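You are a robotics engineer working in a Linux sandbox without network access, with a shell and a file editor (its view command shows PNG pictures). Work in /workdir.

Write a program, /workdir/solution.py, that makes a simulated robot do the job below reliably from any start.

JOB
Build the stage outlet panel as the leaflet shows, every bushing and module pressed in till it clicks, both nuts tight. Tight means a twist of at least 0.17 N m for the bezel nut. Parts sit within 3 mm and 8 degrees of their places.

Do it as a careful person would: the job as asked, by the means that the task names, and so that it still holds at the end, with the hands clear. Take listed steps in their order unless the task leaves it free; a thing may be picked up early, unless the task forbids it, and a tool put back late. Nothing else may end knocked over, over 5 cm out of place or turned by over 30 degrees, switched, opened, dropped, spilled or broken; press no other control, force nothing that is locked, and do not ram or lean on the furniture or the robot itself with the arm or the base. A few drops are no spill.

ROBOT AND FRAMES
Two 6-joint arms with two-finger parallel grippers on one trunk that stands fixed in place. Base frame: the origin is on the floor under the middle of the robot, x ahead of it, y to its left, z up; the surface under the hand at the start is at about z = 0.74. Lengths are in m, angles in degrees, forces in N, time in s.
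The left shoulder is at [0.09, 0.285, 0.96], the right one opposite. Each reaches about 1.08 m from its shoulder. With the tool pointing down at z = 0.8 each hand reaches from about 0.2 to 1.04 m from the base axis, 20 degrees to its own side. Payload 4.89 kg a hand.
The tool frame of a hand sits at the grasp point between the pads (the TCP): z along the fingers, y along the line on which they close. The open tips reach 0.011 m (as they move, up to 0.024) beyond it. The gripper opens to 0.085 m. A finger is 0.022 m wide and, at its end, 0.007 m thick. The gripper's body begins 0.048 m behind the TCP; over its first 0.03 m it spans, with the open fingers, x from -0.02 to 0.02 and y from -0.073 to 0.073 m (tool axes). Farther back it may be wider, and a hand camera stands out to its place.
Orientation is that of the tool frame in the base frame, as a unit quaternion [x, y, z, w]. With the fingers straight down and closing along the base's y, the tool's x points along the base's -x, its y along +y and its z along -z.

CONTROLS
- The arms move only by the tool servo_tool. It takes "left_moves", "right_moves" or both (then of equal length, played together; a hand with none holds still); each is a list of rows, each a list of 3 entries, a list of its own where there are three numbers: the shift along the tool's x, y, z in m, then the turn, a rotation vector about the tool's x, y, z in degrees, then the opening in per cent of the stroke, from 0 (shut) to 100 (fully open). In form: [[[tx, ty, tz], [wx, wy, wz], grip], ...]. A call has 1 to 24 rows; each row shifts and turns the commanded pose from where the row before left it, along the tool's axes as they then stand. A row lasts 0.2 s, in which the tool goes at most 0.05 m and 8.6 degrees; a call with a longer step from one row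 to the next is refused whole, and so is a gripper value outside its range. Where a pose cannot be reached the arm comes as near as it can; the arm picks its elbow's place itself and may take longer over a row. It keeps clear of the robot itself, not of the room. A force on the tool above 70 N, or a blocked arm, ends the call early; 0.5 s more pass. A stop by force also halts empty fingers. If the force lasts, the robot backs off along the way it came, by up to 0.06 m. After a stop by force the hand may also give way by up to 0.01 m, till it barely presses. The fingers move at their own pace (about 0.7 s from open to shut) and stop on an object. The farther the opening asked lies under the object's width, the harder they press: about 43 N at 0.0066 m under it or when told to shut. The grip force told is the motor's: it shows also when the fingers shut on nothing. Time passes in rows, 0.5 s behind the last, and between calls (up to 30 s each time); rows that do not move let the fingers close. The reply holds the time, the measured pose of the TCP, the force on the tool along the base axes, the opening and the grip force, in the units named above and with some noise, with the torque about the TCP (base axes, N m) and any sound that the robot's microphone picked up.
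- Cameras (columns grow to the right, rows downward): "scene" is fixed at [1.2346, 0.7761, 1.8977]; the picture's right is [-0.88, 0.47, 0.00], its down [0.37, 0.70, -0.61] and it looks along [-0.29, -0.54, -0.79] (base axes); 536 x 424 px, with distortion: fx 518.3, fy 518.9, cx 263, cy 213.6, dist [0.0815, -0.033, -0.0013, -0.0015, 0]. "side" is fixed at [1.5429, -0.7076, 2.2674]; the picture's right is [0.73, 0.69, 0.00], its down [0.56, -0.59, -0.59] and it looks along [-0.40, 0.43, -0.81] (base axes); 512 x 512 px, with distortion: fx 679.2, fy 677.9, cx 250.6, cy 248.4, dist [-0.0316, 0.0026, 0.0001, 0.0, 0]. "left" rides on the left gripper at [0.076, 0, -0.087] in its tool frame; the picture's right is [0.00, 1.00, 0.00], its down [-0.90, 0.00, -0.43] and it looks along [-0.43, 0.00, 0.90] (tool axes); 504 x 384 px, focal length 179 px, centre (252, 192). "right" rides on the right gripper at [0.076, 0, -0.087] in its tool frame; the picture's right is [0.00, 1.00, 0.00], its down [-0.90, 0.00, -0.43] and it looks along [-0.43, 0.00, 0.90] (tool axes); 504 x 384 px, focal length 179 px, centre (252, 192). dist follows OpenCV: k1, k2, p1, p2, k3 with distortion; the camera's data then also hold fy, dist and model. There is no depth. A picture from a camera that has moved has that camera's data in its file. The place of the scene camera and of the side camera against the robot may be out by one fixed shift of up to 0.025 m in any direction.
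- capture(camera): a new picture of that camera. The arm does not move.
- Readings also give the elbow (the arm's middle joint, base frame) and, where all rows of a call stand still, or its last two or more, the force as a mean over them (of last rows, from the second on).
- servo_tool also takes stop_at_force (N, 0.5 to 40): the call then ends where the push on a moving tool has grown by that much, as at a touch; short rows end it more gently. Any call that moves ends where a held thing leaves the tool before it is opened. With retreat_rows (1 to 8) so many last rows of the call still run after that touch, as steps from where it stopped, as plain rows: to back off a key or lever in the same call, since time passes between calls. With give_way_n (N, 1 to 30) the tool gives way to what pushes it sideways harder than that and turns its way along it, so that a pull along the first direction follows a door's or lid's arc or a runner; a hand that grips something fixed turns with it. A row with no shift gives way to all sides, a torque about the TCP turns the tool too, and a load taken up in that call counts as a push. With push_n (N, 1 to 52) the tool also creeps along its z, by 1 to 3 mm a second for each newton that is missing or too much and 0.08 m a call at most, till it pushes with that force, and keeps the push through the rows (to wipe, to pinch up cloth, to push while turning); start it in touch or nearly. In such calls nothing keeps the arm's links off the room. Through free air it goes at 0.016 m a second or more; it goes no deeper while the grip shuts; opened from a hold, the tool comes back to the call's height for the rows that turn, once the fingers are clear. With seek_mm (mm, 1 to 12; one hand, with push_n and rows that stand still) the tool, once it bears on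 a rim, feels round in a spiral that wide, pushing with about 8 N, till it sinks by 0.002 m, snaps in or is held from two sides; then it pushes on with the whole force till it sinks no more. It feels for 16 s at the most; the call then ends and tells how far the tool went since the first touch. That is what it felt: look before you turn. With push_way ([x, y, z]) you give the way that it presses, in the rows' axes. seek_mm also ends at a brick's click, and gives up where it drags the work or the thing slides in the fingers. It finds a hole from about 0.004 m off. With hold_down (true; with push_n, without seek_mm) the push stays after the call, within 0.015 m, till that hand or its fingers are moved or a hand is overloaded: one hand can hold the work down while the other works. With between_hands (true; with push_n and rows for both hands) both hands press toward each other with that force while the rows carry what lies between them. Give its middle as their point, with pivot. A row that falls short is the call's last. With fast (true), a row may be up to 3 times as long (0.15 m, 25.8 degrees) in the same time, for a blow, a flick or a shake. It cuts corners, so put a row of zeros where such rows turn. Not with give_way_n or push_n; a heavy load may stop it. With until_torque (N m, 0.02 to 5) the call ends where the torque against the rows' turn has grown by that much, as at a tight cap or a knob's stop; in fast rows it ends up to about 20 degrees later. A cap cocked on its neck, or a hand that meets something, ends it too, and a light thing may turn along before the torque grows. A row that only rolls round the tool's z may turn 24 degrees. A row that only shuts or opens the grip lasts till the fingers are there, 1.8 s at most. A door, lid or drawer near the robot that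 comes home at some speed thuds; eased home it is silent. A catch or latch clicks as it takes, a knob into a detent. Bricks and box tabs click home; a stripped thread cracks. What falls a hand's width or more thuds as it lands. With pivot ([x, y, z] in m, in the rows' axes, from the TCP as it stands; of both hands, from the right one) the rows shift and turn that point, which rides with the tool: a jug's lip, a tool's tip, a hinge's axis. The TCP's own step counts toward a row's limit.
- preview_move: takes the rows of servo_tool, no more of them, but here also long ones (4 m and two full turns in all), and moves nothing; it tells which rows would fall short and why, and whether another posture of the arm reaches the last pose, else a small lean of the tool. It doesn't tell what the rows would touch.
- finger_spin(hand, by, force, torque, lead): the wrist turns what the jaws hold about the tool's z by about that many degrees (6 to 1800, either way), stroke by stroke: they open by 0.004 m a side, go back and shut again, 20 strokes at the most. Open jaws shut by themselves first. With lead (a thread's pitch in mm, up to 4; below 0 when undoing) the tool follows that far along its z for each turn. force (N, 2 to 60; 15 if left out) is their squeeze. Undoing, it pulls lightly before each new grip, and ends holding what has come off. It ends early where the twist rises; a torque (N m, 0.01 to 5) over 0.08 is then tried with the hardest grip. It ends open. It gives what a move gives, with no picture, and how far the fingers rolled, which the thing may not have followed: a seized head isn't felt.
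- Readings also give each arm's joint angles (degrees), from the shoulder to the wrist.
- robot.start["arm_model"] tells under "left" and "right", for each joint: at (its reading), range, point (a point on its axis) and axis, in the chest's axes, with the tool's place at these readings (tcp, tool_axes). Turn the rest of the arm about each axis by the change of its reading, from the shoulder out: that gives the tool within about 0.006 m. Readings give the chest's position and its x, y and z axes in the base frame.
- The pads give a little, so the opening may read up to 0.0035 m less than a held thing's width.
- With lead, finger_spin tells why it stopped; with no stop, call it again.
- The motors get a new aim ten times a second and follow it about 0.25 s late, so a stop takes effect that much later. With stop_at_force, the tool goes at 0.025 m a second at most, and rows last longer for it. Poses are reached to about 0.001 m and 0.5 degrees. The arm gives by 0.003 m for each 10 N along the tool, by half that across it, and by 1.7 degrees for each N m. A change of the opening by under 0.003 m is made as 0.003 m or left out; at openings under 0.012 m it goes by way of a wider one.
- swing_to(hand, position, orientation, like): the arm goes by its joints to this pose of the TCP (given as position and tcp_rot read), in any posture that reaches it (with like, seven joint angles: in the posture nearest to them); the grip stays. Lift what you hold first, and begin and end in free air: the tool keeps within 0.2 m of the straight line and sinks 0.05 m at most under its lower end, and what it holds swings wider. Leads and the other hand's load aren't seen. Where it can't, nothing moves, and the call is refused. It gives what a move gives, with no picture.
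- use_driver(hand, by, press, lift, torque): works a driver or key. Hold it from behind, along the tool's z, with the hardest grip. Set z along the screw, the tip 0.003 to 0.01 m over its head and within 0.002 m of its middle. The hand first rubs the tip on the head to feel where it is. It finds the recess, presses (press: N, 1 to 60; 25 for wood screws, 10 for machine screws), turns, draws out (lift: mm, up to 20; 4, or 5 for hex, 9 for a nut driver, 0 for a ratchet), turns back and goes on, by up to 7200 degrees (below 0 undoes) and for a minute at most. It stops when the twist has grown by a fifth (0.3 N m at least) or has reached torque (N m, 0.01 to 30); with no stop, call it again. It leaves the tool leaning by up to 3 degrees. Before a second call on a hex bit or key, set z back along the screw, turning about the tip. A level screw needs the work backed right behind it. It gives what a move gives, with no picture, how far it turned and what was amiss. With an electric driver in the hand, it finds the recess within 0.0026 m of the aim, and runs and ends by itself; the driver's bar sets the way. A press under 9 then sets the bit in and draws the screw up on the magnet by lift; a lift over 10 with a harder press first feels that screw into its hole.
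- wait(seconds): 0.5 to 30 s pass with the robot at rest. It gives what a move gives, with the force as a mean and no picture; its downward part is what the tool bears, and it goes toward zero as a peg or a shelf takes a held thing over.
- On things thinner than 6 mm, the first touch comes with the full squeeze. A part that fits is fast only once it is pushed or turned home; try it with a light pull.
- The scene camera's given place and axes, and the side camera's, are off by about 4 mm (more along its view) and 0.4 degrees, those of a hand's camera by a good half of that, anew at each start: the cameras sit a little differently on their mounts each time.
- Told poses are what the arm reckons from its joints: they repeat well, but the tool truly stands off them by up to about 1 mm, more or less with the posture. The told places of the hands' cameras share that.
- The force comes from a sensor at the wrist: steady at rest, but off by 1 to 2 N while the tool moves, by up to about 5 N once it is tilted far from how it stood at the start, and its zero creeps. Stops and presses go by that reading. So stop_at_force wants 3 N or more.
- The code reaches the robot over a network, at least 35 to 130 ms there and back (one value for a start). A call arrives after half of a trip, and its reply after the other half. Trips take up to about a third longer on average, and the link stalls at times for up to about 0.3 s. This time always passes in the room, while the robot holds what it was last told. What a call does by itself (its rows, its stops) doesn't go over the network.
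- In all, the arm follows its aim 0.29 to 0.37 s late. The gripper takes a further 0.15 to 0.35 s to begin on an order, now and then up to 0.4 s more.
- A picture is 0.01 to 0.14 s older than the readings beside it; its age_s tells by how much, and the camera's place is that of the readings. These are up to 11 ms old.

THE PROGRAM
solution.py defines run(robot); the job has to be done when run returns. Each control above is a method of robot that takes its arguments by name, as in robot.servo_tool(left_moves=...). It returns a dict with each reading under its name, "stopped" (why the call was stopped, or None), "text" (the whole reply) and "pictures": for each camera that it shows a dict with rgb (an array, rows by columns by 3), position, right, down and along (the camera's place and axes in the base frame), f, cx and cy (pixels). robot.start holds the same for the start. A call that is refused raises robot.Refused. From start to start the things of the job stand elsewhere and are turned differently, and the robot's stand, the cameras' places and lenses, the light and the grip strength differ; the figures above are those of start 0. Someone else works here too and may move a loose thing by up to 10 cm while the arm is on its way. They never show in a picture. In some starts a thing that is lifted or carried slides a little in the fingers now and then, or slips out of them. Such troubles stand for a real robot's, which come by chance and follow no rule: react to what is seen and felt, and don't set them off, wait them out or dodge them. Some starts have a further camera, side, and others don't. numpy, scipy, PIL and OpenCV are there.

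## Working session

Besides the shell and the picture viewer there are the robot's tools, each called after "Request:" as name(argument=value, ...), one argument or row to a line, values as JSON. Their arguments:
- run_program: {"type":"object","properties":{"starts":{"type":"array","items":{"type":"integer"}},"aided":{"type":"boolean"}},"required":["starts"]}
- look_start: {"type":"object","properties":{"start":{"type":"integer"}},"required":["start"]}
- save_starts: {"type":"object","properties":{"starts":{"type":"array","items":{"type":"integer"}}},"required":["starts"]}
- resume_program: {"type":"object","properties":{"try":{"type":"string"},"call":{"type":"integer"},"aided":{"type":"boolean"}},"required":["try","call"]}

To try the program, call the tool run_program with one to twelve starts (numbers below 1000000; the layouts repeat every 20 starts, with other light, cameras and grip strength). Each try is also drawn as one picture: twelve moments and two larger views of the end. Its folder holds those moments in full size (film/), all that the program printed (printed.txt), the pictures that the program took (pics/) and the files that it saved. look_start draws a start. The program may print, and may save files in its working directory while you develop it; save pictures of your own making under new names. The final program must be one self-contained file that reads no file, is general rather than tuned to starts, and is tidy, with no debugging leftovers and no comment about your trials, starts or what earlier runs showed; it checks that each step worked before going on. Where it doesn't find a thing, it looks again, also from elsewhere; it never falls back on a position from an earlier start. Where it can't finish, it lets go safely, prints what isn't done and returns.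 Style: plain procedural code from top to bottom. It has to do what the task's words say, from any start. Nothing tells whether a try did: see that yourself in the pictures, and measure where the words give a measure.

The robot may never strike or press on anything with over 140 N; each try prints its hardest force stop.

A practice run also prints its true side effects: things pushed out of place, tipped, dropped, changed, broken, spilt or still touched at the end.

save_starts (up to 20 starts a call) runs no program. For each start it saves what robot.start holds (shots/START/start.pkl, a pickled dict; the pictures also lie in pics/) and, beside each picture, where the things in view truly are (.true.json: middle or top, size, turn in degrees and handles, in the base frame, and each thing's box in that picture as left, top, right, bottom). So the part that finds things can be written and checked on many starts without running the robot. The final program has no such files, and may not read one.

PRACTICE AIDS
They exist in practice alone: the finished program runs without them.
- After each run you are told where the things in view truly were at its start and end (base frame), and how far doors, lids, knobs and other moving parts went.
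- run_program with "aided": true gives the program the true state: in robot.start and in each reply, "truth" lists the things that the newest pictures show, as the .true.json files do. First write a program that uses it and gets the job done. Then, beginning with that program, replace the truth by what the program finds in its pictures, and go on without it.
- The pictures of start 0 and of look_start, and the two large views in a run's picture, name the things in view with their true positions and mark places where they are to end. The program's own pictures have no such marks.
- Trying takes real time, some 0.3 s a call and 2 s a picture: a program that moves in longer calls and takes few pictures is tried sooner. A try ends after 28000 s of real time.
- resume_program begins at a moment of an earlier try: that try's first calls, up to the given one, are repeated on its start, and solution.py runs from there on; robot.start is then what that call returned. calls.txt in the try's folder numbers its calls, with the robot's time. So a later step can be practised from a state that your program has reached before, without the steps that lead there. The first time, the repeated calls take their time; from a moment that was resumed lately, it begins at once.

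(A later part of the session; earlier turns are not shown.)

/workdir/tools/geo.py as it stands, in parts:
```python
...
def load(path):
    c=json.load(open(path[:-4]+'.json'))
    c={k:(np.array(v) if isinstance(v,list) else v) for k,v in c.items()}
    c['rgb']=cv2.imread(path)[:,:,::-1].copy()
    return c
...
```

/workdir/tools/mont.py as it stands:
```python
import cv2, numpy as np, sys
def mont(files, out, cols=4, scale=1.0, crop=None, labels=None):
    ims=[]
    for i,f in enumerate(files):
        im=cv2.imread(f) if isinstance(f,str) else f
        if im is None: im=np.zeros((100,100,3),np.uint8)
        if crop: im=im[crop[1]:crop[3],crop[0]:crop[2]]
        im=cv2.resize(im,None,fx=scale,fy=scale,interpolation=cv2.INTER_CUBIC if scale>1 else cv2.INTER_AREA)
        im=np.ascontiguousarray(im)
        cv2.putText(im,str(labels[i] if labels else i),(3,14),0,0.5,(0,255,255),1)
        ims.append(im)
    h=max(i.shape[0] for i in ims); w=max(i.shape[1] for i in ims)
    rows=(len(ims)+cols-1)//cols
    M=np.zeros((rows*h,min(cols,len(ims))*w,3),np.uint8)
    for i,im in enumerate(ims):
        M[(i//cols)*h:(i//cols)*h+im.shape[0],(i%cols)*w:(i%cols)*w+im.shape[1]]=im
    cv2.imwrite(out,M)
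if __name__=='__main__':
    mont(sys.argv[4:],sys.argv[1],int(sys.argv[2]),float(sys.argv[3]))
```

Request:
run_program(
  starts=[102,88,90,71,72,73,74,75,76,77,78,79],
)

```text
start 102: the program ran to its end; ended at 1442 s after 584 calls; force stops 0; side effects: none; picture: runs/047_start102/film.png
truly, at the start (base frame, m): barrier strip middle [0.935, -0.275, 0.765], turned 90.0 degrees; barrier strip middle [0.895, -0.275, 0.765], turned 90.0 degrees; power faceplate middle [0.872, 0.295, 0.751], turned 92.0 degrees; audio faceplate middle [0.989, 0.391, 0.751], turned 97.0 degrees; data faceplate middle [0.925, 0.191, 0.751], turned 71.0 degrees; panel bezel middle [0.768, -0.338, 0.745], turned 91.0 degrees; cable bushing middle [0.857, -0.14, 0.749], turned 118.0 degrees; cable bushing middle [0.712, -0.089, 0.749], turned 76.0 degrees; cable bushing middle [0.753, 0.035, 0.749], turned 65.0 degrees; power module middle [0.736, 0.19, 0.756], turned 85.0 degrees; power module middle [0.652, 0.201, 0.756], turned 115.0 degrees; audio module middle [0.799, 0.17, 0.756], turned 117.0 degrees; audio module middle [0.827, 0.373, 0.756], turned 65.0 degrees; audio module middle [0.76, 0.251, 0.756], turned 76.0 degrees; audio module middle [0.663, 0.315, 0.756], turned 105.0 degrees; data module middle [0.816, 0.421, 0.756], turned 85.0 degrees
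truly, at the end (base frame, m): barrier strip middle [0.865, -0.031, 0.776], turned 0.0 degrees; barrier strip middle [0.865, 0.031, 0.776], turned 0.0 degrees; power faceplate middle [0.865, -0.062, 0.801], turned 90.0 degrees; audio faceplate middle [0.866, 0.001, 0.802], turned 90.0 degrees; data faceplate middle [0.865, 0.062, 0.801], turned 90.0 degrees; panel bezel middle [0.864, -0.001, 0.805], turned 90.0 degrees; cable bushing middle [0.865, 0.0, 0.757], turned 57.0 degrees; cable bushing middle [0.865, -0.062, 0.757], turned -28.0 degrees; cable bushing middle [0.865, 0.062, 0.757], turned -25.0 degrees; power module middle [0.901, -0.062, 0.795], turned 90.0 degrees; power module middle [0.829, -0.062, 0.795], turned 90.0 degrees; audio module middle [0.902, -0.013, 0.795], turned 90.0 degrees; audio module middle [0.83, 0.016, 0.795], turned 90.0 degrees; audio module middle [0.902, 0.016, 0.795], turned 90.0 degrees; audio module middle [0.83, -0.013, 0.795], turned 91.0 degrees; data module middle [0.829, 0.062, 0.795], turned 90.0 degrees
The panel is built and both nuts are tight.

start 88: the program ran to its end; ended at 1377 s after 558 calls; force stops 0; side effects: none; picture: runs/047_start88/film.png
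truly, at the start (base frame, m): barrier strip middle [0.935, -0.275, 0.765], turned 90.0 degrees; barrier strip middle [0.895, -0.275, 0.765], turned 90.0 degrees; power faceplate middle [0.882, 0.286, 0.751], turned 112.0 degrees; audio faceplate middle [0.937, 0.419, 0.751], turned 81.0 degrees; data faceplate middle [1.005, 0.109, 0.751], turned 125.0 degrees; panel bezel middle [0.762, -0.329, 0.745], turned 87.0 degrees; cable bushing middle [0.738, -0.139, 0.749], turned 92.0 degrees; cable bushing middle [0.747, -0.051, 0.749], turned 82.0 degrees; cable bushing middle [0.707, 0.043, 0.749], turned 91.0 degrees; power module middle [0.768, 0.139, 0.756], turned 74.0 degrees; power module middle [0.671, 0.131, 0.756], turned 91.0 degrees; audio module middle [0.873, 0.196, 0.756], turned 56.0 degrees; audio module middle [0.676, 0.19, 0.756], turned 78.0 degrees; audio module middle [0.762, 0.254, 0.756], turned 74.0 degrees; audio module middle [0.609, 0.26, 0.756], turned 108.0 degrees; data module middle [0.671, 0.273, 0.756], turned 99.0 degrees
truly, at the end (base frame, m): barrier strip middle [0.865, -0.031, 0.775], turned 0.0 degrees; barrier strip middle [0.864, 0.031, 0.775], turned 0.0 degrees; power faceplate middle [0.866, -0.062, 0.801], turned 90.0 degrees; audio faceplate middle [0.866, 0.0, 0.801], turned 90.0 degrees; data faceplate middle [0.866, 0.062, 0.801], turned 90.0 degrees; panel bezel middle [0.864, 0.0, 0.805], turned 90.0 degrees; cable bushing middle [0.865, 0.0, 0.757], turned 62.0 degrees; cable bushing middle [0.865, -0.062, 0.757], turned 172.0 degrees; cable bushing middle [0.865, 0.062, 0.757], turned 1.0 degrees; power module middle [0.902, -0.062, 0.795], turned 90.0 degrees; power module middle [0.83, -0.062, 0.795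], turned 90.0 degrees; audio module middle [0.902, -0.014, 0.795], turned 90.0 degrees; audio module middle [0.83, -0.014, 0.795], turned 90.0 degrees; audio module middle [0.902, 0.015, 0.795], turned 89.0 degrees; audio module middle [0.83, 0.015, 0.795], turned 91.0 degrees; data module middle [0.83, 0.062, 0.795], turned 90.0 degrees
The panel is built and both nuts are tight.

start 90: the program ran to its end; ended at 1561 s after 625 calls; force stops 0; side effects: none; picture: runs/047_start90/film.png
truly, at the start (base frame, m): barrier strip middle [0.935, -0.275, 0.765], turned 90.0 degrees; barrier strip middle [0.895, -0.275, 0.765], turned 90.0 degrees; power faceplate middle [0.991, 0.271, 0.751], turned 65.0 degrees; audio faceplate middle [0.886, 0.417, 0.751], turned 105.0 degrees; data faceplate middle [1.01, 0.117, 0.751], turned 126.0 degrees; panel bezel middle [0.744, -0.309, 0.745], turned 82.0 degrees; cable bushing middle [0.729, -0.066, 0.749], turned 95.0 degrees; cable bushing middle [0.744, -0.014, 0.749], turned 80.0 degrees; cable bushing middle [0.764, 0.123, 0.749], turned 76.0 degrees; power module middle [0.84, 0.202, 0.756], turned 101.0 degrees; power module middle [0.691, 0.157, 0.756], turned 51.0 degrees; audio module middle [0.753, 0.234, 0.756], turned 109.0 degrees; audio module middle [0.75, 0.287, 0.756], turned 76.0 degrees; audio module middle [0.771, 0.176, 0.756], turned 97.0 degrees; audio module middle [0.68, 0.242, 0.756], turned 80.0 degrees; data module middle [0.772, 0.375, 0.756], turned 74.0 degrees
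truly, at the end (base frame, m): barrier strip middle [0.865, -0.031, 0.775], turned 0.0 degrees; barrier strip middle [0.864, 0.031, 0.775], turned 0.0 degrees; power faceplate middle [0.865, -0.062, 0.801], turned 90.0 degrees; audio faceplate middle [0.865, 0.001, 0.801], turned 91.0 degrees; data faceplate middle [0.865, 0.062, 0.801], turned 90.0 degrees; panel bezel middle [0.864, 0.0, 0.805], turned 90.0 degrees; cable bushing middle [0.865, -0.062, 0.757], turned -173.0 degrees; cable bushing middle [0.865, 0.0, 0.757], turned 81.0 degrees; cable bushing middle [0.865, 0.062, 0.757], turned -14.0 degrees; power module middle [0.829, -0.062, 0.795], turned 90.0 degrees; power module middle [0.901, -0.062, 0.795], turned 90.0 degrees; audio module middle [0.901, 0.016, 0.795], turned 91.0 degrees; audio module middle [0.829, -0.014, 0.795], turned 90.0 degrees; audio module middle [0.901, -0.013, 0.795], turned 91.0 degrees; audio module middle [0.829, 0.015, 0.795], turned 90.0 degrees; data module middle [0.829, 0.062, 0.794], turned 90.0 degrees
Trying again: the bezel slipped out of the fingers.
The panel is built and both nuts are tight.

start 71: the program ran to its end; ended at 1402 s after 546 calls; force stops 0; side effects: none; picture: runs/047_start71/film.png
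truly, at the start (base frame, m): barrier strip middle [0.935, -0.275, 0.765], turned 90.0 degrees; barrier strip middle [0.895, -0.275, 0.765], turned 90.0 degrees; power faceplate middle [0.906, 0.3, 0.751], turned 92.0 degrees; audio faceplate middle [0.976, 0.412, 0.751], turned 126.0 degrees; data faceplate middle [0.987, 0.187, 0.751], turned 73.0 degrees; panel bezel middle [0.747, -0.31, 0.745], turned 81.0 degrees; cable bushing middle [0.738, -0.126, 0.749], turned 65.0 degrees; cable bushing middle [0.702, -0.051, 0.749], turned 103.0 degrees; cable bushing middle [0.855, 0.141, 0.749], turned 117.0 degrees; power module middle [0.733, 0.153, 0.756], turned 75.0 degrees; power module middle [0.672, 0.089, 0.756], turned 96.0 degrees; audio module middle [0.789, 0.194, 0.756], turned 74.0 degrees; audio module middle [0.84, 0.228, 0.756], turned 99.0 degrees; audio module middle [0.625, 0.23, 0.756], turned 67.0 degrees; audio module middle [0.657, 0.311, 0.756], turned 120.0 degrees; data module middle [0.84, 0.407, 0.756], turned 55.0 degrees
truly, at the end (base frame, m): barrier strip middle [0.864, -0.031, 0.776], turned 0.0 degrees; barrier strip middle [0.865, 0.031, 0.775], turned 0.0 degrees; power faceplate middle [0.865, -0.062, 0.801], turned 90.0 degrees; audio faceplate middle [0.866, -0.001, 0.801], turned 90.0 degrees; data faceplate middle [0.865, 0.062, 0.801], turned 90.0 degrees; panel bezel middle [0.864, 0.0, 0.805], turned 90.0 degrees; cable bushing middle [0.865, -0.062, 0.757], turned 155.0 degrees; cable bushing middle [0.865, 0.062, 0.757], turned 13.0 degrees; cable bushing middle [0.865, 0.0, 0.757], turned 163.0 degrees; power module middle [0.901, -0.062, 0.795], turned 90.0 degrees; power module middle [0.829, -0.062, 0.795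], turned 90.0 degrees; audio module middle [0.902, -0.015, 0.795], turned 90.0 degrees; audio module middle [0.902, 0.014, 0.795], turned 90.0 degrees; audio module middle [0.83, 0.014, 0.795], turned 90.0 degrees; audio module middle [0.83, -0.015, 0.795], turned 90.0 degrees; data module middle [0.901, 0.062, 0.795], turned 89.0 degrees
Trying again: the bezel is not where it was.
The panel is built and both nuts are tight.

start 72: the program ran to its end; ended at 1450 s after 589 calls; force stops 0; side effects: none; picture: runs/047_start72/film.png
truly, at the start (base frame, m): barrier strip middle [0.935, -0.275, 0.765], turned 90.0 degrees; barrier strip middle [0.895, -0.275, 0.765], turned 90.0 degrees; power faceplate middle [0.887, 0.293, 0.751], turned 89.0 degrees; audio faceplate middle [0.939, 0.408, 0.751], turned 111.0 degrees; data faceplate middle [0.995, 0.187, 0.751], turned 63.0 degrees; panel bezel middle [0.734, -0.338, 0.745], turned 111.0 degrees; cable bushing middle [0.732, -0.087, 0.749], turned 66.0 degrees; cable bushing middle [0.723, -0.02, 0.749], turned 90.0 degrees; cable bushing middle [0.749, 0.086, 0.749], turned 109.0 degrees; power module middle [0.815, 0.191, 0.756], turned 114.0 degrees; power module middle [0.699, 0.188, 0.756], turned 72.0 degrees; audio module middle [0.759, 0.185, 0.756], turned 97.0 degrees; audio module middle [0.822, 0.356, 0.756], turned 88.0 degrees; audio module middle [0.774, 0.25, 0.756], turned 66.0 degrees; audio module middle [0.584, 0.285, 0.756], turned 63.0 degrees; data module middle [0.745, 0.315, 0.756], turned 85.0 degrees
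truly, at the end (base frame, m): barrier strip middle [0.865, -0.03, 0.775], turned 0.0 degrees; barrier strip middle [0.865, 0.031, 0.776], turned 0.0 degrees; power faceplate middle [0.865, -0.061, 0.802], turned 90.0 degrees; audio faceplate middle [0.866, 0.002, 0.801], turned 90.0 degrees; data faceplate middle [0.864, 0.062, 0.801], turned 90.0 degrees; panel bezel middle [0.864, 0.0, 0.805], turned 90.0 degrees; cable bushing middle [0.865, -0.062, 0.757], turned 156.0 degrees; cable bushing middle [0.865, 0.0, 0.757], turned 14.0 degrees; cable bushing middle [0.865, 0.062, 0.757], turned 17.0 degrees; power module middle [0.829, -0.061, 0.795], turned 90.0 degrees; power module middle [0.901, -0.061, 0.795], turned 91.0 degrees; audio module middle [0.902, 0.016, 0.795], turned 90.0 degrees; audio module middle [0.83, -0.013, 0.795], turned 90.0 degrees; audio module middle [0.902, -0.013, 0.795], turned 90.0 degrees; audio module middle [0.83, 0.016, 0.795], turned 91.0 degrees; data module middle [0.9, 0.062, 0.794], turned 91.0 degrees
Trying again: the data plate slipped out of the fingers.
Trying again: the nut slipped out of the fingers.
The panel is built and both nuts are tight.

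start 73: the program ran to its end; ended at 1393 s after 569 calls; force stops 0; side effects: none; picture: runs/047_start73/film.png
truly, at the start (base frame, m): barrier strip middle [0.935, -0.275, 0.765], turned 90.0 degrees; barrier strip middle [0.895, -0.275, 0.765], turned 90.0 degrees; power faceplate middle [0.885, 0.298, 0.751], turned 87.0 degrees; audio faceplate middle [0.939, 0.405, 0.751], turned 84.0 degrees; data faceplate middle [0.873, 0.202, 0.751], turned 105.0 degrees; panel bezel middle [0.726, -0.339, 0.745], turned 88.0 degrees; cable bushing middle [0.769, -0.07, 0.749], turned 86.0 degrees; cable bushing middle [0.717, -0.042, 0.749], turned 110.0 degrees; cable bushing middle [0.689, 0.021, 0.749], turned 55.0 degrees; power module middle [0.761, 0.152, 0.756], turned 84.0 degrees; power module middle [0.67, 0.152, 0.756], turned 70.0 degrees; audio module middle [0.763, 0.269, 0.756], turned 58.0 degrees; audio module middle [0.822, 0.364, 0.756], turned 103.0 degrees; audio module middle [0.646, 0.263, 0.756], turned 85.0 degrees; audio module middle [0.748, 0.206, 0.756], turned 65.0 degrees; data module middle [0.831, 0.417, 0.756], turned 64.0 degrees
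truly, at the end (base frame, m): barrier strip middle [0.865, -0.03, 0.775], turned 0.0 degrees; barrier strip middle [0.865, 0.031, 0.775], turned 0.0 degrees; power faceplate middle [0.866, -0.061, 0.801], turned 90.0 degrees; audio faceplate middle [0.866, 0.001, 0.801], turned 90.0 degrees; data faceplate middle [0.865, 0.062, 0.801], turned 90.0 degrees; panel bezel middle [0.865, 0.001, 0.805], turned 90.0 degrees; cable bushing middle [0.865, -0.062, 0.757], turned 176.0 degrees; cable bushing middle [0.865, 0.062, 0.757], turned 20.0 degrees; cable bushing middle [0.865, 0.0, 0.757], turned 131.0 degrees; power module middle [0.902, -0.061, 0.795], turned 90.0 degrees; power module middle [0.83, -0.061, 0.795], turned 90.0 degrees; audio module middle [0.902, 0.016, 0.795], turned 90.0 degrees; audio module middle [0.83, -0.013, 0.795], turned 89.0 degrees; audio module middle [0.83, 0.016, 0.795], turned 90.0 degrees; audio module middle [0.902, -0.013, 0.795], turned 90.0 degrees; data module middle [0.901, 0.062, 0.795], turned 90.0 degrees
Trying again: the data module is not where it was.
The panel is built and both nuts are tight.

start 74: the program ran to its end; ended at 1346 s after 548 calls; force stops 0; side effects: none; picture: runs/047_start74/film.png
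truly, at the start (base frame, m): barrier strip middle [0.935, -0.275, 0.765], turned 90.0 degrees; barrier strip middle [0.895, -0.275, 0.765], turned 90.0 degrees; power faceplate middle [0.931, 0.304, 0.751], turned 91.0 degrees; audio faceplate middle [0.877, 0.435, 0.751], turned 69.0 degrees; data faceplate middle [0.908, 0.206, 0.751], turned 86.0 degrees; panel bezel middle [0.733, -0.341, 0.745], turned 86.0 degrees; cable bushing middle [0.737, -0.071, 0.749], turned 61.0 degrees; cable bushing middle [0.709, -0.005, 0.749], turned 78.0 degrees; cable bushing middle [0.757, 0.089, 0.749], turned 89.0 degrees; power module middle [0.76, 0.176, 0.756], turned 72.0 degrees; power module middle [0.694, 0.173, 0.756], turned 84.0 degrees; audio module middle [0.758, 0.24, 0.756], turned 127.0 degrees; audio module middle [0.654, 0.277, 0.756], turned 106.0 degrees; audio module middle [0.769, 0.311, 0.756], turned 69.0 degrees; audio module middle [0.605, 0.252, 0.756], turned 66.0 degrees; data module middle [0.708, 0.315, 0.756], turned 114.0 degrees
truly, at the end (base frame, m): barrier strip middle [0.865, -0.031, 0.776], turned 0.0 degrees; barrier strip middle [0.865, 0.032, 0.775], turned 0.0 degrees; power faceplate middle [0.866, -0.062, 0.801], turned 90.0 degrees; audio faceplate middle [0.866, 0.0, 0.801], turned 90.0 degrees; data faceplate middle [0.865, 0.062, 0.801], turned 90.0 degrees; panel bezel middle [0.864, 0.0, 0.805], turned 90.0 degrees; cable bushing middle [0.865, -0.062, 0.757], turned 151.0 degrees; cable bushing middle [0.865, 0.0, 0.757], turned 123.0 degrees; cable bushing middle [0.865, 0.062, 0.757], turned -1.0 degrees; power module middle [0.83, -0.062, 0.795], turned 90.0 degrees; power module middle [0.902, -0.062, 0.795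], turned 90.0 degrees; audio module middle [0.902, 0.014, 0.795], turned 90.0 degrees; audio module middle [0.83, -0.015, 0.795], turned 90.0 degrees; audio module middle [0.902, -0.015, 0.795], turned 90.0 degrees; audio module middle [0.83, 0.014, 0.795], turned 90.0 degrees; data module middle [0.901, 0.062, 0.795], turned 90.0 degrees
The panel is built and both nuts are tight.

start 75: the program ran to its end; ended at 1328 s after 532 calls; force stops 0; side effects: none; picture: runs/047_start75/film.png
truly, at the start (base frame, m): barrier strip middle [0.935, -0.275, 0.765], turned 90.0 degrees; barrier strip middle [0.895, -0.275, 0.765], turned 90.0 degrees; power faceplate middle [0.947, 0.282, 0.751], turned 94.0 degrees; audio faceplate middle [0.882, 0.423, 0.751], turned 96.0 degrees; data faceplate middle [0.976, 0.182, 0.751], turned 86.0 degrees; panel bezel middle [0.75, -0.285, 0.745], turned 94.0 degrees; cable bushing middle [0.722, -0.102, 0.749], turned 91.0 degrees; cable bushing middle [0.753, 0.016, 0.749], turned 66.0 degrees; cable bushing middle [0.695, -0.048, 0.749], turned 69.0 degrees; power module middle [0.772, 0.193, 0.756], turned 97.0 degrees; power module middle [0.705, 0.129, 0.756], turned 99.0 degrees; audio module middle [0.847, 0.181, 0.756], turned 81.0 degrees; audio module middle [0.768, 0.283, 0.756], turned 85.0 degrees; audio module middle [0.835, 0.234, 0.756], turned 71.0 degrees; audio module middle [0.658, 0.331, 0.756], turned 67.0 degrees; data module middle [0.832, 0.318, 0.756], turned 114.0 degrees
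truly, at the end (base frame, m): barrier strip middle [0.865, -0.031, 0.775], turned 0.0 degrees; barrier strip middle [0.865, 0.031, 0.776], turned 0.0 degrees; power faceplate middle [0.864, -0.062, 0.801], turned 90.0 degrees; audio faceplate middle [0.865, -0.001, 0.802], turned 90.0 degrees; data faceplate middle [0.865, 0.062, 0.801], turned 90.0 degrees; panel bezel middle [0.864, 0.0, 0.805], turned 90.0 degrees; cable bushing middle [0.865, -0.062, 0.757], turned -171.0 degrees; cable bushing middle [0.865, 0.062, 0.757], turned -24.0 degrees; cable bushing middle [0.865, 0.0, 0.757], turned -171.0 degrees; power module middle [0.828, -0.062, 0.795], turned 90.0 degrees; power module middle [0.9, -0.062, 0.795], turned 90.0 degrees; audio module middle [0.901, -0.015, 0.795], turned 90.0 degrees; audio module middle [0.829, -0.015, 0.795], turned 90.0 degrees; audio module middle [0.901, 0.014, 0.795], turned 94.0 degrees; audio module middle [0.829, 0.014, 0.795], turned 90.0 degrees; data module middle [0.901, 0.061, 0.795], turned 90.0 degrees
The panel is built and both nuts are tight.

start 76: the program ran to its end; ended at 1684 s after 707 calls; force stops 0; side effects: none; picture: runs/047_start76/film.png
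truly, at the start (base frame, m): barrier strip middle [0.935, -0.275, 0.765], turned 90.0 degrees; barrier strip middle [0.895, -0.275, 0.765], turned 90.0 degrees; power faceplate middle [0.892, 0.305, 0.751], turned 94.0 degrees; audio faceplate middle [0.87, 0.432, 0.751], turned 92.0 degrees; data faceplate middle [0.927, 0.199, 0.751], turned 83.0 degrees; panel bezel middle [0.76, -0.335, 0.745], turned 94.0 degrees; cable bushing middle [0.78, -0.095, 0.749], turned 58.0 degrees; cable bushing middle [0.729, 0.006, 0.749], turned 100.0 degrees; cable bushing middle [0.766, 0.062, 0.749], turned 96.0 degrees; power module middle [0.768, 0.153, 0.756], turned 77.0 degrees; power module middle [0.682, 0.07, 0.756], turned 98.0 degrees; audio module middle [0.749, 0.246, 0.756], turned 70.0 degrees; audio module middle [0.776, 0.316, 0.756], turned 84.0 degrees; audio module middle [0.687, 0.211, 0.756], turned 90.0 degrees; audio module middle [0.645, 0.257, 0.756], turned 100.0 degrees; data module middle [0.757, 0.396, 0.756], turned 82.0 degrees
truly, at the end (base frame, m): barrier strip middle [0.865, -0.03, 0.775], turned 0.0 degrees; barrier strip middle [0.865, 0.031, 0.776], turned 0.0 degrees; power faceplate middle [0.865, -0.061, 0.801], turned 90.0 degrees; audio faceplate middle [0.866, 0.0, 0.801], turned 90.0 degrees; data faceplate middle [0.866, 0.062, 0.801], turned 90.0 degrees; panel bezel middle [0.865, -0.001, 0.805], turned 90.0 degrees; cable bushing middle [0.865, 0.0, 0.757], turned 55.0 degrees; cable bushing middle [0.865, 0.062, 0.757], turned 6.0 degrees; power module middle [0.901, -0.061, 0.795], turned 90.0 degrees; power module middle [0.829, -0.061, 0.795], turned 90.0 degrees; audio module middle [0.902, -0.015, 0.795], turned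 90.0 degrees; audio module middle [0.902, 0.014, 0.795], turned 90.0 degrees; audio module middle [0.83, -0.015, 0.795], turned 90.0 degrees; audio module middle [0.83, 0.014, 0.795], turned 91.0 degrees; data module middle [0.902, 0.062, 0.795], turned 90.0 degrees; data module middle [0.83, 0.062, 0.795], turned 90.0 degrees
Trying again: the nut slipped out of the fingers.
Trying again: the nut is not where it was.
Trying again: the nut slipped out of the fingers.
Trying again: the nut is not where it was.
Trying again: the nut slipped out of the fingers.
The panel is built and both nuts are tight.

start 77: the program ran to its end; ended at 1353 s after 536 calls; force stops 0; side effects: none; picture: runs/047_start77/film.png
truly, at the start (base frame, m): barrier strip middle [0.935, -0.275, 0.765], turned 90.0 degrees; barrier strip middle [0.895, -0.275, 0.765], turned 90.0 degrees; power faceplate middle [0.973, 0.297, 0.751], turned 91.0 degrees; audio faceplate middle [0.935, 0.386, 0.751], turned 87.0 degrees; data faceplate middle [0.924, 0.186, 0.751], turned 87.0 degrees; panel bezel middle [0.712, -0.345, 0.745], turned 112.0 degrees; cable bushing middle [0.778, -0.071, 0.749], turned 105.0 degrees; cable bushing middle [0.719, -0.035, 0.749], turned 76.0 degrees; cable bushing middle [0.701, 0.051, 0.749], turned 63.0 degrees; power module middle [0.768, 0.194, 0.756], turned 89.0 degrees; power module middle [0.7, 0.184, 0.756], turned 95.0 degrees; audio module middle [0.772, 0.144, 0.756], turned 102.0 degrees; audio module middle [0.827, 0.347, 0.756], turned 120.0 degrees; audio module middle [0.695, 0.263, 0.756], turned 60.0 degrees; audio module middle [0.693, 0.325, 0.756], turned 85.0 degrees; data module middle [0.761, 0.321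, 0.756], turned 108.0 degrees
truly, at the end (base frame, m): barrier strip middle [0.866, -0.031, 0.775], turned 0.0 degrees; barrier strip middle [0.865, 0.031, 0.776], turned 0.0 degrees; power faceplate middle [0.865, -0.062, 0.802], turned 90.0 degrees; audio faceplate middle [0.865, -0.001, 0.801], turned 90.0 degrees; data faceplate middle [0.864, 0.061, 0.801], turned 90.0 degrees; panel bezel middle [0.864, 0.0, 0.805], turned 90.0 degrees; cable bushing middle [0.865, -0.062, 0.757], turned 30.0 degrees; cable bushing middle [0.865, 0.0, 0.757], turned 1.0 degrees; cable bushing middle [0.865, 0.062, 0.757], turned 154.0 degrees; power module middle [0.829, -0.061, 0.795], turned 90.0 degrees; power module middle [0.901, -0.062, 0.795], turned 89.0 degrees; audio module middle [0.901, -0.015, 0.795], turned 90.0 degrees; audio module middle [0.901, 0.014, 0.795], turned 90.0 degrees; audio module middle [0.829, -0.015, 0.795], turned 90.0 degrees; audio module middle [0.829, 0.014, 0.795], turned 90.0 degrees; data module middle [0.9, 0.061, 0.794], turned 90.0 degrees
The panel is built and both nuts are tight.

start 78: the program ran to its end; ended at 1526 s after 629 calls; force stops 0; side effects: none; picture: runs/047_start78/film.png
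truly, at the start (base frame, m): barrier strip middle [0.935, -0.275, 0.765], turned 90.0 degrees; barrier strip middle [0.895, -0.275, 0.765], turned 90.0 degrees; power faceplate middle [0.903, 0.297, 0.751], turned 89.0 degrees; audio faceplate middle [0.92, 0.403, 0.751], turned 91.0 degrees; data faceplate middle [0.92, 0.212, 0.751], turned 86.0 degrees; panel bezel middle [0.764, -0.29, 0.745], turned 82.0 degrees; cable bushing middle [0.731, -0.074, 0.749], turned 67.0 degrees; cable bushing middle [0.78, 0.001, 0.749], turned 104.0 degrees; cable bushing middle [0.77, 0.106, 0.749], turned 120.0 degrees; power module middle [0.739, 0.187, 0.756], turned 91.0 degrees; power module middle [0.675, 0.206, 0.756], turned 91.0 degrees; audio module middle [0.815, 0.187, 0.756], turned 82.0 degrees; audio module middle [0.792, 0.271, 0.756], turned 79.0 degrees; audio module middle [0.743, 0.272, 0.756], turned 81.0 degrees; audio module middle [0.623, 0.255, 0.756], turned 86.0 degrees; data module middle [0.694, 0.287, 0.756], turned 116.0 degrees
truly, at the end (base frame, m): barrier strip middle [0.865, -0.031, 0.775], turned 0.0 degrees; barrier strip middle [0.865, 0.032, 0.775], turned 0.0 degrees; power faceplate middle [0.865, -0.062, 0.801], turned 90.0 degrees; audio faceplate middle [0.866, 0.001, 0.801], turned 90.0 degrees; data faceplate middle [0.865, 0.062, 0.801], turned 90.0 degrees; panel bezel middle [0.864, 0.0, 0.805], turned 90.0 degrees; cable bushing middle [0.865, -0.062, 0.757], turned 157.0 degrees; cable bushing middle [0.865, 0.0, 0.757], turned 134.0 degrees; cable bushing middle [0.865, 0.062, 0.757], turned 30.0 degrees; power module middle [0.901, -0.062, 0.795], turned 90.0 degrees; power module middle [0.829, -0.062, 0.795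], turned 90.0 degrees; audio module middle [0.902, -0.014, 0.795], turned 91.0 degrees; audio module middle [0.902, 0.015, 0.795], turned 90.0 degrees; audio module middle [0.83, -0.014, 0.795], turned 93.0 degrees; audio module middle [0.83, 0.015, 0.795], turned 90.0 degrees; data module middle [0.829, 0.062, 0.795], turned 90.0 degrees
Trying again: a part has been moved.
Trying again: the data module slipped out of the fingers.
Trying again: the power module slipped out of the fingers.
The panel is built and both nuts are tight.

start 79: the program ran to its end; ended at 1672 s after 657 calls; force stops 0; side effects: none; picture: runs/047_start79/film.png
truly, at the start (base frame, m): barrier strip middle [0.935, -0.275, 0.765], turned 90.0 degrees; barrier strip middle [0.895, -0.275, 0.765], turned 90.0 degrees; power faceplate middle [0.908, 0.307, 0.751], turned 89.0 degrees; audio faceplate middle [0.983, 0.415, 0.751], turned 115.0 degrees; data faceplate middle [0.92, 0.203, 0.751], turned 105.0 degrees; panel bezel middle [0.754, -0.33, 0.745], turned 90.0 degrees; cable bushing middle [0.745, -0.094, 0.749], turned 56.0 degrees; cable bushing middle [0.724, -0.024, 0.749], turned 117.0 degrees; cable bushing middle [0.73, 0.032, 0.749], turned 90.0 degrees; power module middle [0.781, 0.173, 0.756], turned 70.0 degrees; power module middle [0.719, 0.132, 0.756], turned 100.0 degrees; audio module middle [0.706, 0.205, 0.756], turned 83.0 degrees; audio module middle [0.801, 0.3, 0.756], turned 120.0 degrees; audio module middle [0.78, 0.239, 0.756], turned 117.0 degrees; audio module middle [0.722, 0.253, 0.756], turned 73.0 degrees; data module middle [0.763, 0.389, 0.756], turned 96.0 degrees
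truly, at the end (base frame, m): barrier strip middle [0.865, -0.031, 0.776], turned 0.0 degrees; barrier strip middle [0.866, 0.031, 0.776], turned 0.0 degrees; power faceplate middle [0.864, -0.061, 0.801], turned 90.0 degrees; audio faceplate middle [0.866, 0.001, 0.801], turned 90.0 degrees; data faceplate middle [0.866, 0.062, 0.801], turned 90.0 degrees; panel bezel middle [0.864, 0.001, 0.805], turned 90.0 degrees; cable bushing middle [0.865, -0.062, 0.757], turned 145.0 degrees; cable bushing middle [0.865, 0.062, 0.757], turned 27.0 degrees; cable bushing middle [0.865, 0.0, 0.757], turned 169.0 degrees; power module middle [0.828, -0.061, 0.795], turned 90.0 degrees; power module middle [0.9, -0.06, 0.795], turned 90.0 degrees; audio module middle [0.901, 0.016, 0.795], turned 90.0 degrees; audio module middle [0.829, 0.016, 0.795], turned 90.0 degrees; audio module middle [0.902, -0.013, 0.795], turned 91.0 degrees; audio module middle [0.83, -0.013, 0.795], turned 90.0 degrees; data module middle [0.83, 0.062, 0.795], turned 90.0 degrees
Trying again: the bushing slipped out of the fingers.
Trying again: the bezel slipped out of the fingers.
Trying again: the bezel slipped out of the fingers.
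Trying again: the nut slipped out of the fingers.
The panel is built and both nuts are tight.
```

```bash
cd /workdir && ls runs/047_start76 runs/047_start76/film | head -40; ls runs/047_start76/pics | tail -6; tail -5 runs/047_start76/calls.txt | cut -c1-300; cat runs/047_start76/printed.txt | head -20; ls tools dev
```

```text
runs/047_start76:
calls.txt
film
film.png
pics
printed.txt
solution.py

runs/047_start76/film:
00_0s.png
01_45s.png
02_121s.png
03_173s.png
04_242s.png
05_388s.png
06_542s.png
07_826s.png
08_1012s.png
09_1184s.png
10_1498s.png
11_1684s.png
752_left.json
752_left.png
758_right.json
758_right.png
764_left.json
764_left.png
703 1662.0 s servo_tool
704 1676.3 s finger_spin
705 1676.5 s capture
706 1678.2 s servo_tool
707 1683.3 s servo_tool
Trying again: the nut slipped out of the fingers.
Trying again: the nut is not where it was.
Trying again: the nut slipped out of the fingers.
Trying again: the nut is not where it was.
Trying again: the nut slipped out of the fingers.
The panel is built and both nuts are tight.
dev:
drop.py
e1.py
e2.py
e3.py
e4.py
e5.py
lib0.py
lib1.py
lim.py
log.py
s1.py
x1.py
x2.py
x3.py
x4.py
x5.py
x6.py
x7.py
x8.py
x9.py

tools:
ba.py
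ch.py
dims.py
dv.py
ed.py
fails.py
geo.py
mk.py
mont.py
off.py
ortho.py
pv.py
rec.py
rp.py
st.sh
stats.py
sum.py
sum.sh
truth.py
why.py
```

View /workdir/runs/047_start76/film.png

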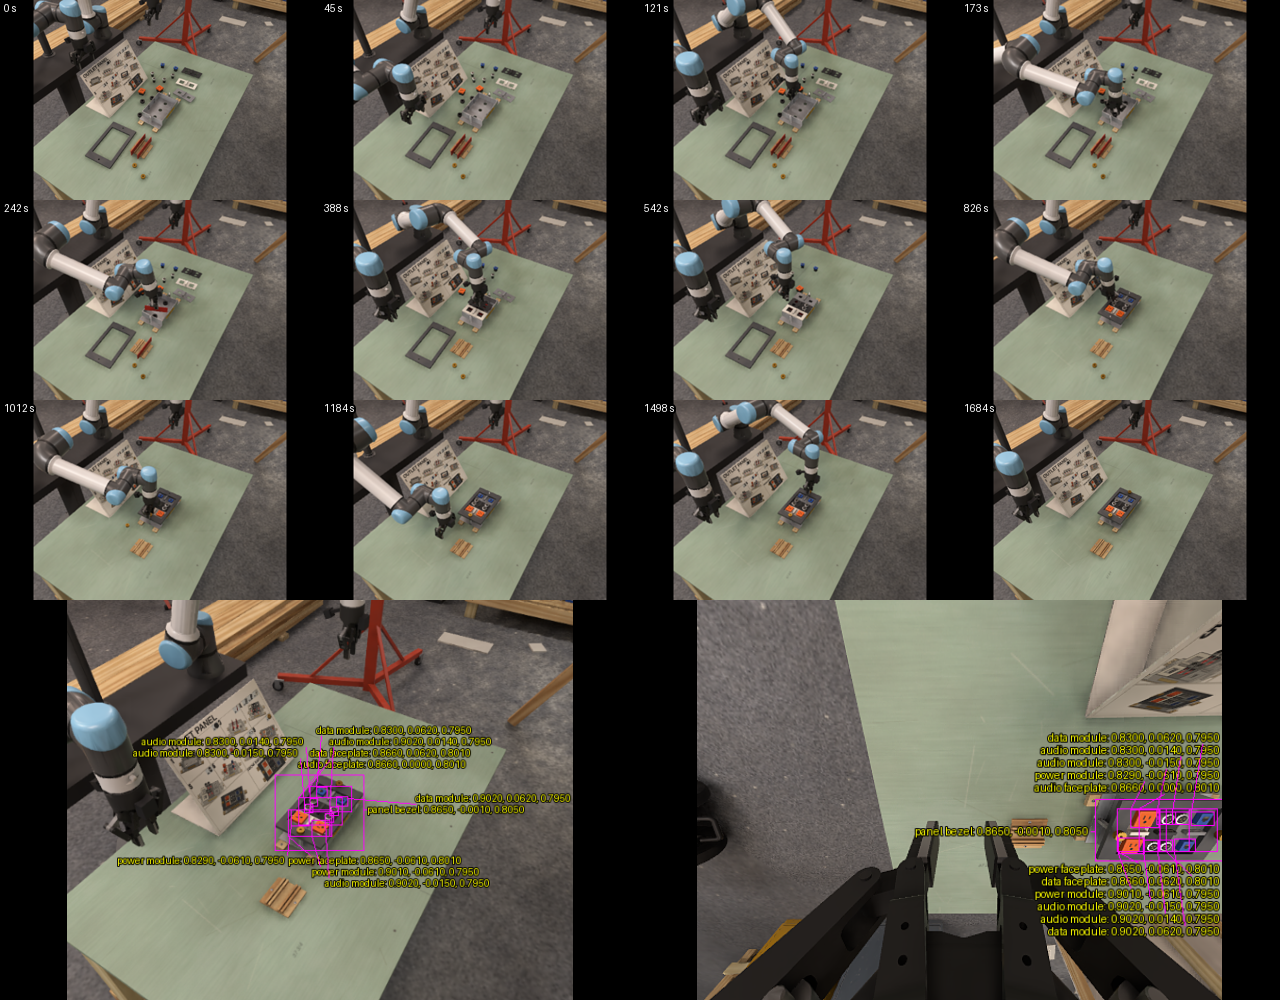

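```bash
cd /workdir && cat > tools/nuts.py <<'E'
import sys,glob,cv2,numpy as np
rows=[]
for d in sorted(glob.glob(f'runs/{sys.argv[1]}_start*')):
    ps=sorted(glob.glob(d+'/pics/*.png'),key=lambda p:int(p.split('/')[-1].split('_')[0]))[-2:]
    ims=[cv2.imread(p)[90:330,110:400] for p in ps]
    im=np.hstack(ims); cv2.putText(im,d.split('_')[-1],(4,16),0,0.55,(0,255,255),2); rows.append(im)
while len(rows)%3: rows.append(np.zeros_like(rows[0]))
cv2.imwrite('v/nuts.png',np.vstack([np.hstack(rows[i:i+3]) for i in range(0,len(rows),3)]))
E
python3 tools/nuts.py 047
```

```text
(no output)
```

View /workdir/v/nuts.png

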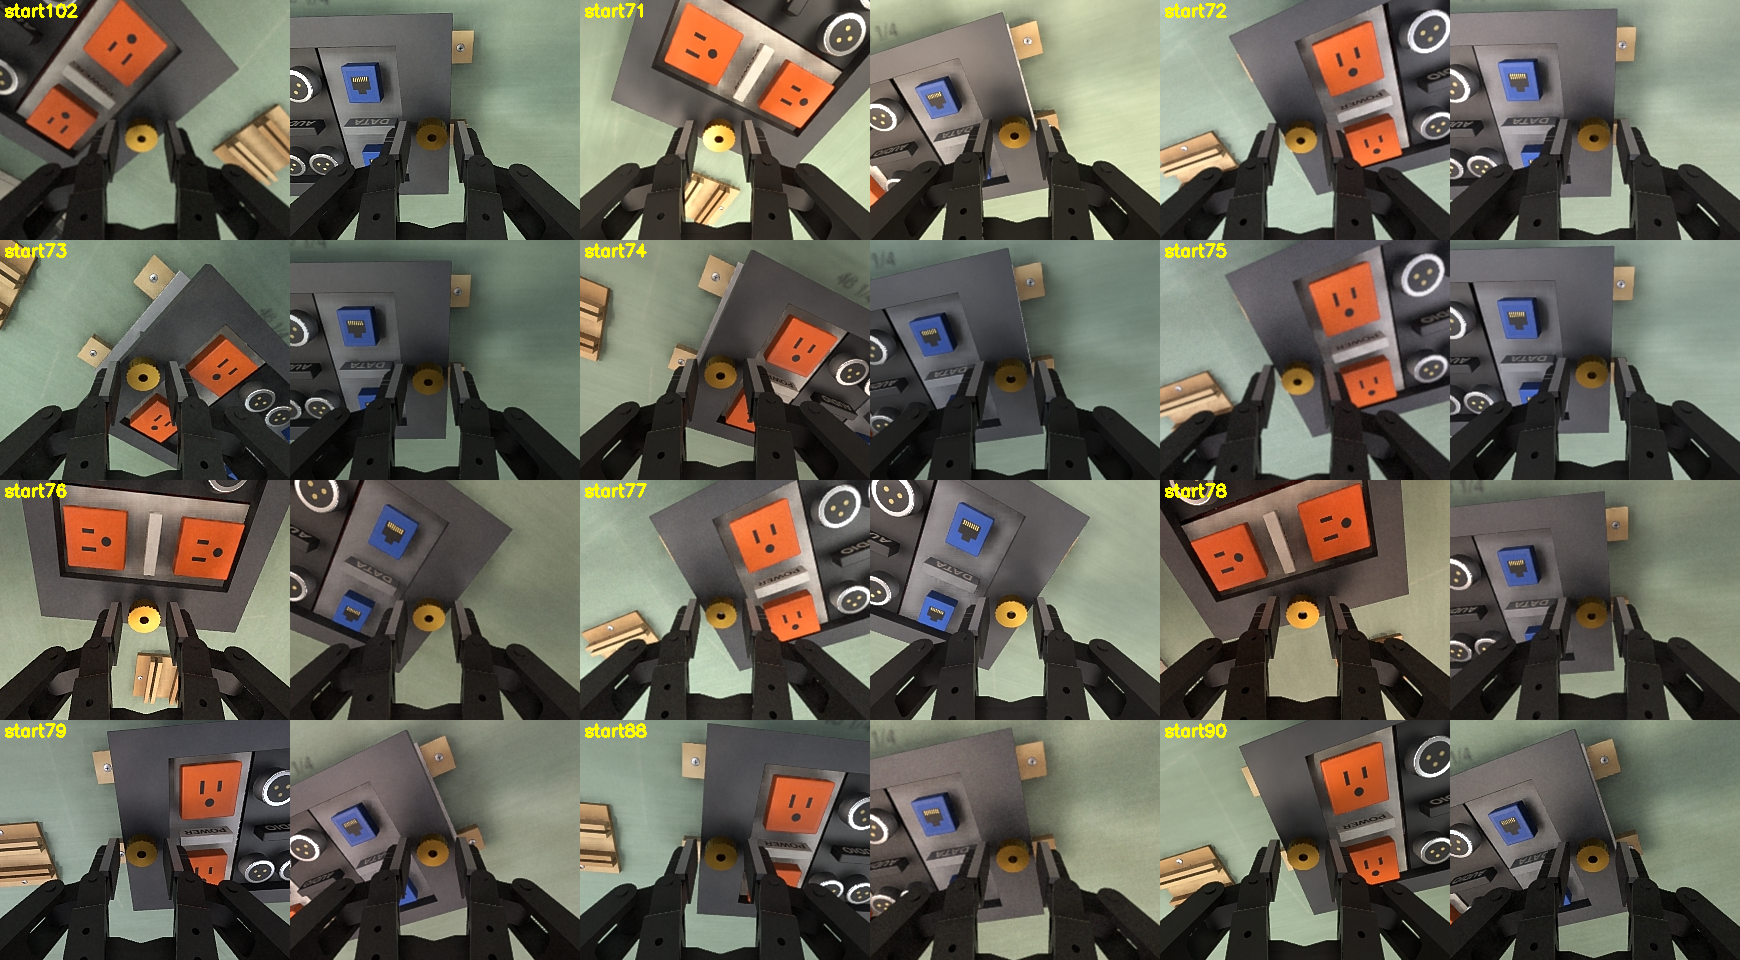

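```bash
cd /workdir && cat > tools/panel.py <<'E'
import sys,glob,cv2,json,numpy as np
rows=[]
for d in sorted(glob.glob(f'runs/{sys.argv[1]}_start*')):
    ps=sorted(glob.glob(d+'/pics/*.png'),key=lambda p:int(p.split('/')[-1].split('_')[0]))[-14:]
    best=None
    xs,ys=np.meshgrid(np.linspace(945,785,224),np.linspace(130,-130,364),indexing='ij')
    P=np.dstack([xs,ys,np.full(xs.shape,811.)])/1000
    for p in ps:
        j=json.load(open(p[:-3]+'json')); R=np.c_[j['right'],j['down'],j['along']]
        c=(P-j['position'])@R; uv=c[...,:2]/np.maximum(c[...,2:],1e-3)*j['f']+[j['cx'],j['cy']]
        im=cv2.remap(cv2.imread(p),uv.astype(np.float32),None,cv2.INTER_CUBIC).astype(int)
        blue=((im[...,0]-im[...,2]>35)).sum(); orange=((im[...,2]-im[...,0]>80)).sum()
        s=min(blue,2000)+0.2*min(orange,5000)
        if best is None or s>best[0]: best=s,im.astype(np.uint8)
    im=best[1]; cv2.putText(im,d.split('_')[-1],(4,16),0,0.55,(0,255,255),2); rows.append(im)
while len(rows)%4: rows.append(np.zeros_like(rows[0]))
cv2.imwrite('v/panel.png',np.vstack([np.hstack(rows[i:i+4]) for i in range(0,len(rows),4)]))
E
python3 tools/panel.py 047; cat tools/fails.py; cat tools/off.py
```

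```text
"""fails.py RUN:STEP[:k] ... : the close views nearest the truth in a step, with the present recognition"""
exec(open('/workdir/tools/off.py').read())
INV={v:k for k,v in NAMES.items()}; rows=[]
def case(a):
    run,step,*kk=a.split(':'); D=LOG(run); step=int(step); n0=D['snaps'][step][0]; n1=D['snaps'][step+1][0] if step+1 in D['snaps'] else 1e9
    R=[r for r in D['recog'] if r[0] and n0<r[0][0]<n1]; C=[]
    if kk and int(kk[0])>40: R=[r for r in D['recog'] if r[0][0]==int(kk[0])]
    elif kk: R=[R[int(kk[0])]]
    for r in R[:8]:
        raw=[v for v in D['views'] if v['n']==r[0][0]][0]; t=raw['things'][r[1]]; k=t['kind']; m=MODELS[k]
        ts=[x for x in raw['truth'] or [] if x['name']==INV.get(k,k) and all(norm(middle_of(m,o['pose'])-np.array(x['centre'])*1000)>6 for o in raw['things'] if o is not t and o['kind']==k)]
        C.append((norm(np.array(ts[0]['centre'][:2])*1000-r[2][:2,3]) if ts else 99,len(C),r,ts[:1]))
    C=[c for c in C if c[0]<25][:1] or C
    d,_,r,ts=min(C); vs=[VIEW(run,n) for n in r[0]]; t=state['things'][r[1]]
    return vs,t,r,ts
if __name__=='__main__':
  for a in sys.argv[1:]:
    vs,t,r,ts=case(a); m=MODELS[t['kind']]; sv=[singled_out(v,t) for v in vs]; t0=time.time()
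    seed=r[2] if t['kind'] in TUMBLES else (sightings(sv,t,r[2][:2,3],30)+[r[2]])[0]
    sc,T=recognise(sv,t,seed,t["pose"])
    print(a,r[0],'seed',r[2][:3,3].round(),round(yaw_of(r[2])),'true',[(x['centre'],x['yaw'],x['tilt']) for x in ts],'got',middle_of(m,T).round(),round(tilt_of(T)),f'{sc:.2f} was {r[4]:.2f} like {likeness(sv,t["kind"],T):.2f} {time.time()-t0:.0f}s')
    rows.append(np.hstack([draw(v,m,T,200,pad=25) for v in (vs*3)[:3]]))
  if len(rows)%2: rows.append(rows[0]*0)
  cv2.imwrite('/workdir/v/a.png',np.vstack([np.hstack(rows[i:i+2]) for i in range(0,len(rows),2)]))
import os; os.environ['OMP_NUM_THREADS']=os.environ['OPENBLAS_NUM_THREADS']='1'
import sys,glob,json,pickle,itertools,time; sys.path.insert(0,'/workdir/tools')
for f in sorted(glob.glob('/workdir/src/*.py')): exec(compile(open(f).read(),f,'exec'))
from mont import mont
np.set_printoptions(precision=2,suppress=True,linewidth=170,legacy='1.25')
NAMES={'cable bushing':'bushing','barrier strip':'strip','power faceplate':'power plate','audio faceplate':'audio plate','data faceplate':'data plate','panel bezel':'bezel','bezel nut':'nut'}
def true_things(truth):
    out=[]
    for t in truth or []:
        k=NAMES.get(t['name'],t['name']); c=np.array(t['centre'])*1000
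        out.append((k,frame((c[0],c[1],t['foot_top_z'][0]*1000),t['yaw']-(0 if k=='strip' else 90))))
    return out
def survey_views(run,s):
    state.clear(); state.update(mount={h:np.eye(4) for h in SIDE},things=[],table=740.0); state['table colour']={}
    raw=pickle.load(open(f'/workdir/runs/{run:03d}_start{s}/views.pkl','rb'))
    vs=[make_view(r['hand'],r['rgb'],r['told'],r['f'],(252,192),r['tool'],r['opening']) for r in raw]
    tt={}
    for r in raw:
        for k,p in true_things(r['truth']): tt[(k,*p[:2,3])]=(k,p)
    return vs,list(tt.values())
def draw(view,model,pose,size=400,pad=8,others=()):
    p,t=visible_edges(view,model,pose,others,2.0); px=project(view,apply(pose,p))
    if len(px)==0: return np.zeros((size,size,3),np.uint8)
    c=(px.min(0)+px.max(0))/2; k=size/((px.max(0)-px.min(0)).max()+2*pad)
    M=np.array([[k,0,size/2-k*c[0]],[0,k,size/2-k*c[1]]])
    im=cv2.warpAffine(view['rgb'][:,:,::-1],M,(size,size),flags=cv2.INTER_CUBIC)
    for q in (px-c)*k+size/2: cv2.circle(im,(int(round(q[0])),int(round(q[1]))),1,(255,0,255),-1)
    return im
_LOGS={}
def LOG(run):
    if run not in _LOGS:
        d=glob.glob(f'/workdir/runs/{run}*/log.pkl'); d=[x for x in d if x.split('/')[-2]==run] or d; D=pickle.load(open(d[0],'rb')); D['dir']=d[0][:-8]; _LOGS[run]=D
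    D=_LOGS[run]; state.clear(); state.update(pickle.loads(pickle.dumps(D['state'])),costs={}); return D
def VIEW(run,n):
    D=LOG(run); r=[v for v in D['views'] if v['n']==n][0]
    k=[v['n'] for v in D['views']].index(n)
    fs=[f for f in sorted(glob.glob(D['dir']+'/pics/*.png'),key=lambda f:int(f.split('/')[-1].split('_')[0]))][-len(D['views']):]
    rgb=cv2.imread(fs[k])[:,:,::-1].copy() if len(fs)==len(D['views']) else cv2.imdecode(pickle.load(open(D['dir']+'/img.pkl','rb'))[n],1)
    v=make_view(r['hand'],rgb,r['told'],r['f'],(252,192),r['tool'],r['opening'])
    v['n']=n; v['things']=r['things']; v['truth']=r['truth']; v['held']=r['held']; state['things']=[dict(t) for t in r['things']]
    state['held']=r['held'] and [t for t in state['things'] if (t['pose']==r['held']['pose']).all()][0]
    return v
def crop(view,point,half=40,size=400,gain=1.0):
    c=project(view,np.array([point]))[0]; k=size/(2*half)
    im=cv2.warpAffine(view['rgb'][:,:,::-1],np.array([[k,0,size/2-k*c[0]],[0,k,size/2-k*c[1]]]),(size,size),flags=cv2.INTER_CUBIC)
    return np.clip(im*gain,0,255).astype('u1')
def shape_fit(make,p0,items,iters=6,cal=False,sp=(5,5,0.01,0,0,5),prior=0.3):
    """items: [views,T]"""
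    p=np.array(p0,float); items=[[v,T] for v,T in items]
    for it in range(iters):
        A=[];B=[];Q=[]
        for item in items:
            if cal:
                state['mount'][item[0][0]['hand']]=np.eye(4); MODELS['box']=make(p)
                if it in (0,2,4): item[1]=calibrate(item[0][0]['hand'],item[0],item[1])
            else: item[1],q=fit(item[0],make(p),item[1],sp); Q.append(q)
        for vs,T in items:
            JJ=[];PP=[];bb=[]
            for v in vs:
                pts,tan=visible_edges(v,make(p),T)
                if len(pts)<8: continue
                found,nor,w=match_edges(v,T,pts,tan,3 if it<3 and not cal else 2)
                res=lambda v,T,P:((project(v,apply(T,P))-found)*nor).sum(1)
                base=res(v,T,pts); m0=make(p)
                def edge_d(pr):
                    side=abs(prism_distance(pr[:3]+(-999,999)+pr[5:],pts))
                    return np.where(side<1e-6,abs(prism_distance(pr,pts)),9+side)+9*(pr[7]=='plain')
                own=np.argmin([edge_d(pr) for pr in m0],0); J=[]
                for i in range(len(p)):
                    m1=make(p+0.01*np.eye(len(p))[i]); P=pts.copy()
                    for j,(a,b) in enumerate(zip(m0,m1)):
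                        s=own==j
                        P[s,0]=(P[s,0]-a[5])*b[1]/a[1]+b[5];P[s,1]=(P[s,1]-a[6])*b[2]/a[2]+b[6]
                        P[s,2]=(P[s,2]-a[3])*((b[4]-b[3])/(a[4]-a[3]) if a[4]>a[3] else 1)+b[3]
                    J.append((res(v,T,P)-base)/0.01)
                Jp=[(res(v,T@twist(0.01*np.eye(6)[i]),pts)-base)/0.01 for i in ((0,1,2,5) if cal else [i for i in range(6) if sp[i]>0.1])]
                if cal: Jp+=[(res({**v,'pose':v['pose']@twist(0.01*np.eye(6)[i])},T,pts)-base)/0.01 for i in range(6)]
                ww=np.sqrt(w/(1+(base/(1.0 if it<3 else 0.6))**2))[:,None]
                JJ.append(np.array(J).T*ww);PP.append(np.array(Jp).T*ww);bb.append(base*ww[:,0])
            J=np.vstack(JJ);Jp=np.vstack(PP);b=np.concatenate(bb); pi=np.linalg.pinv(Jp,1e-4)
            A.append(J-Jp@(pi@J));B.append(b-Jp@(pi@b))
        A=np.vstack(A);B=np.concatenate(B)
        p-=np.linalg.solve(A.T@A+np.eye(len(p))*prior,A.T@B)
    print(p,'q',np.round(Q,2)); return p,items
```

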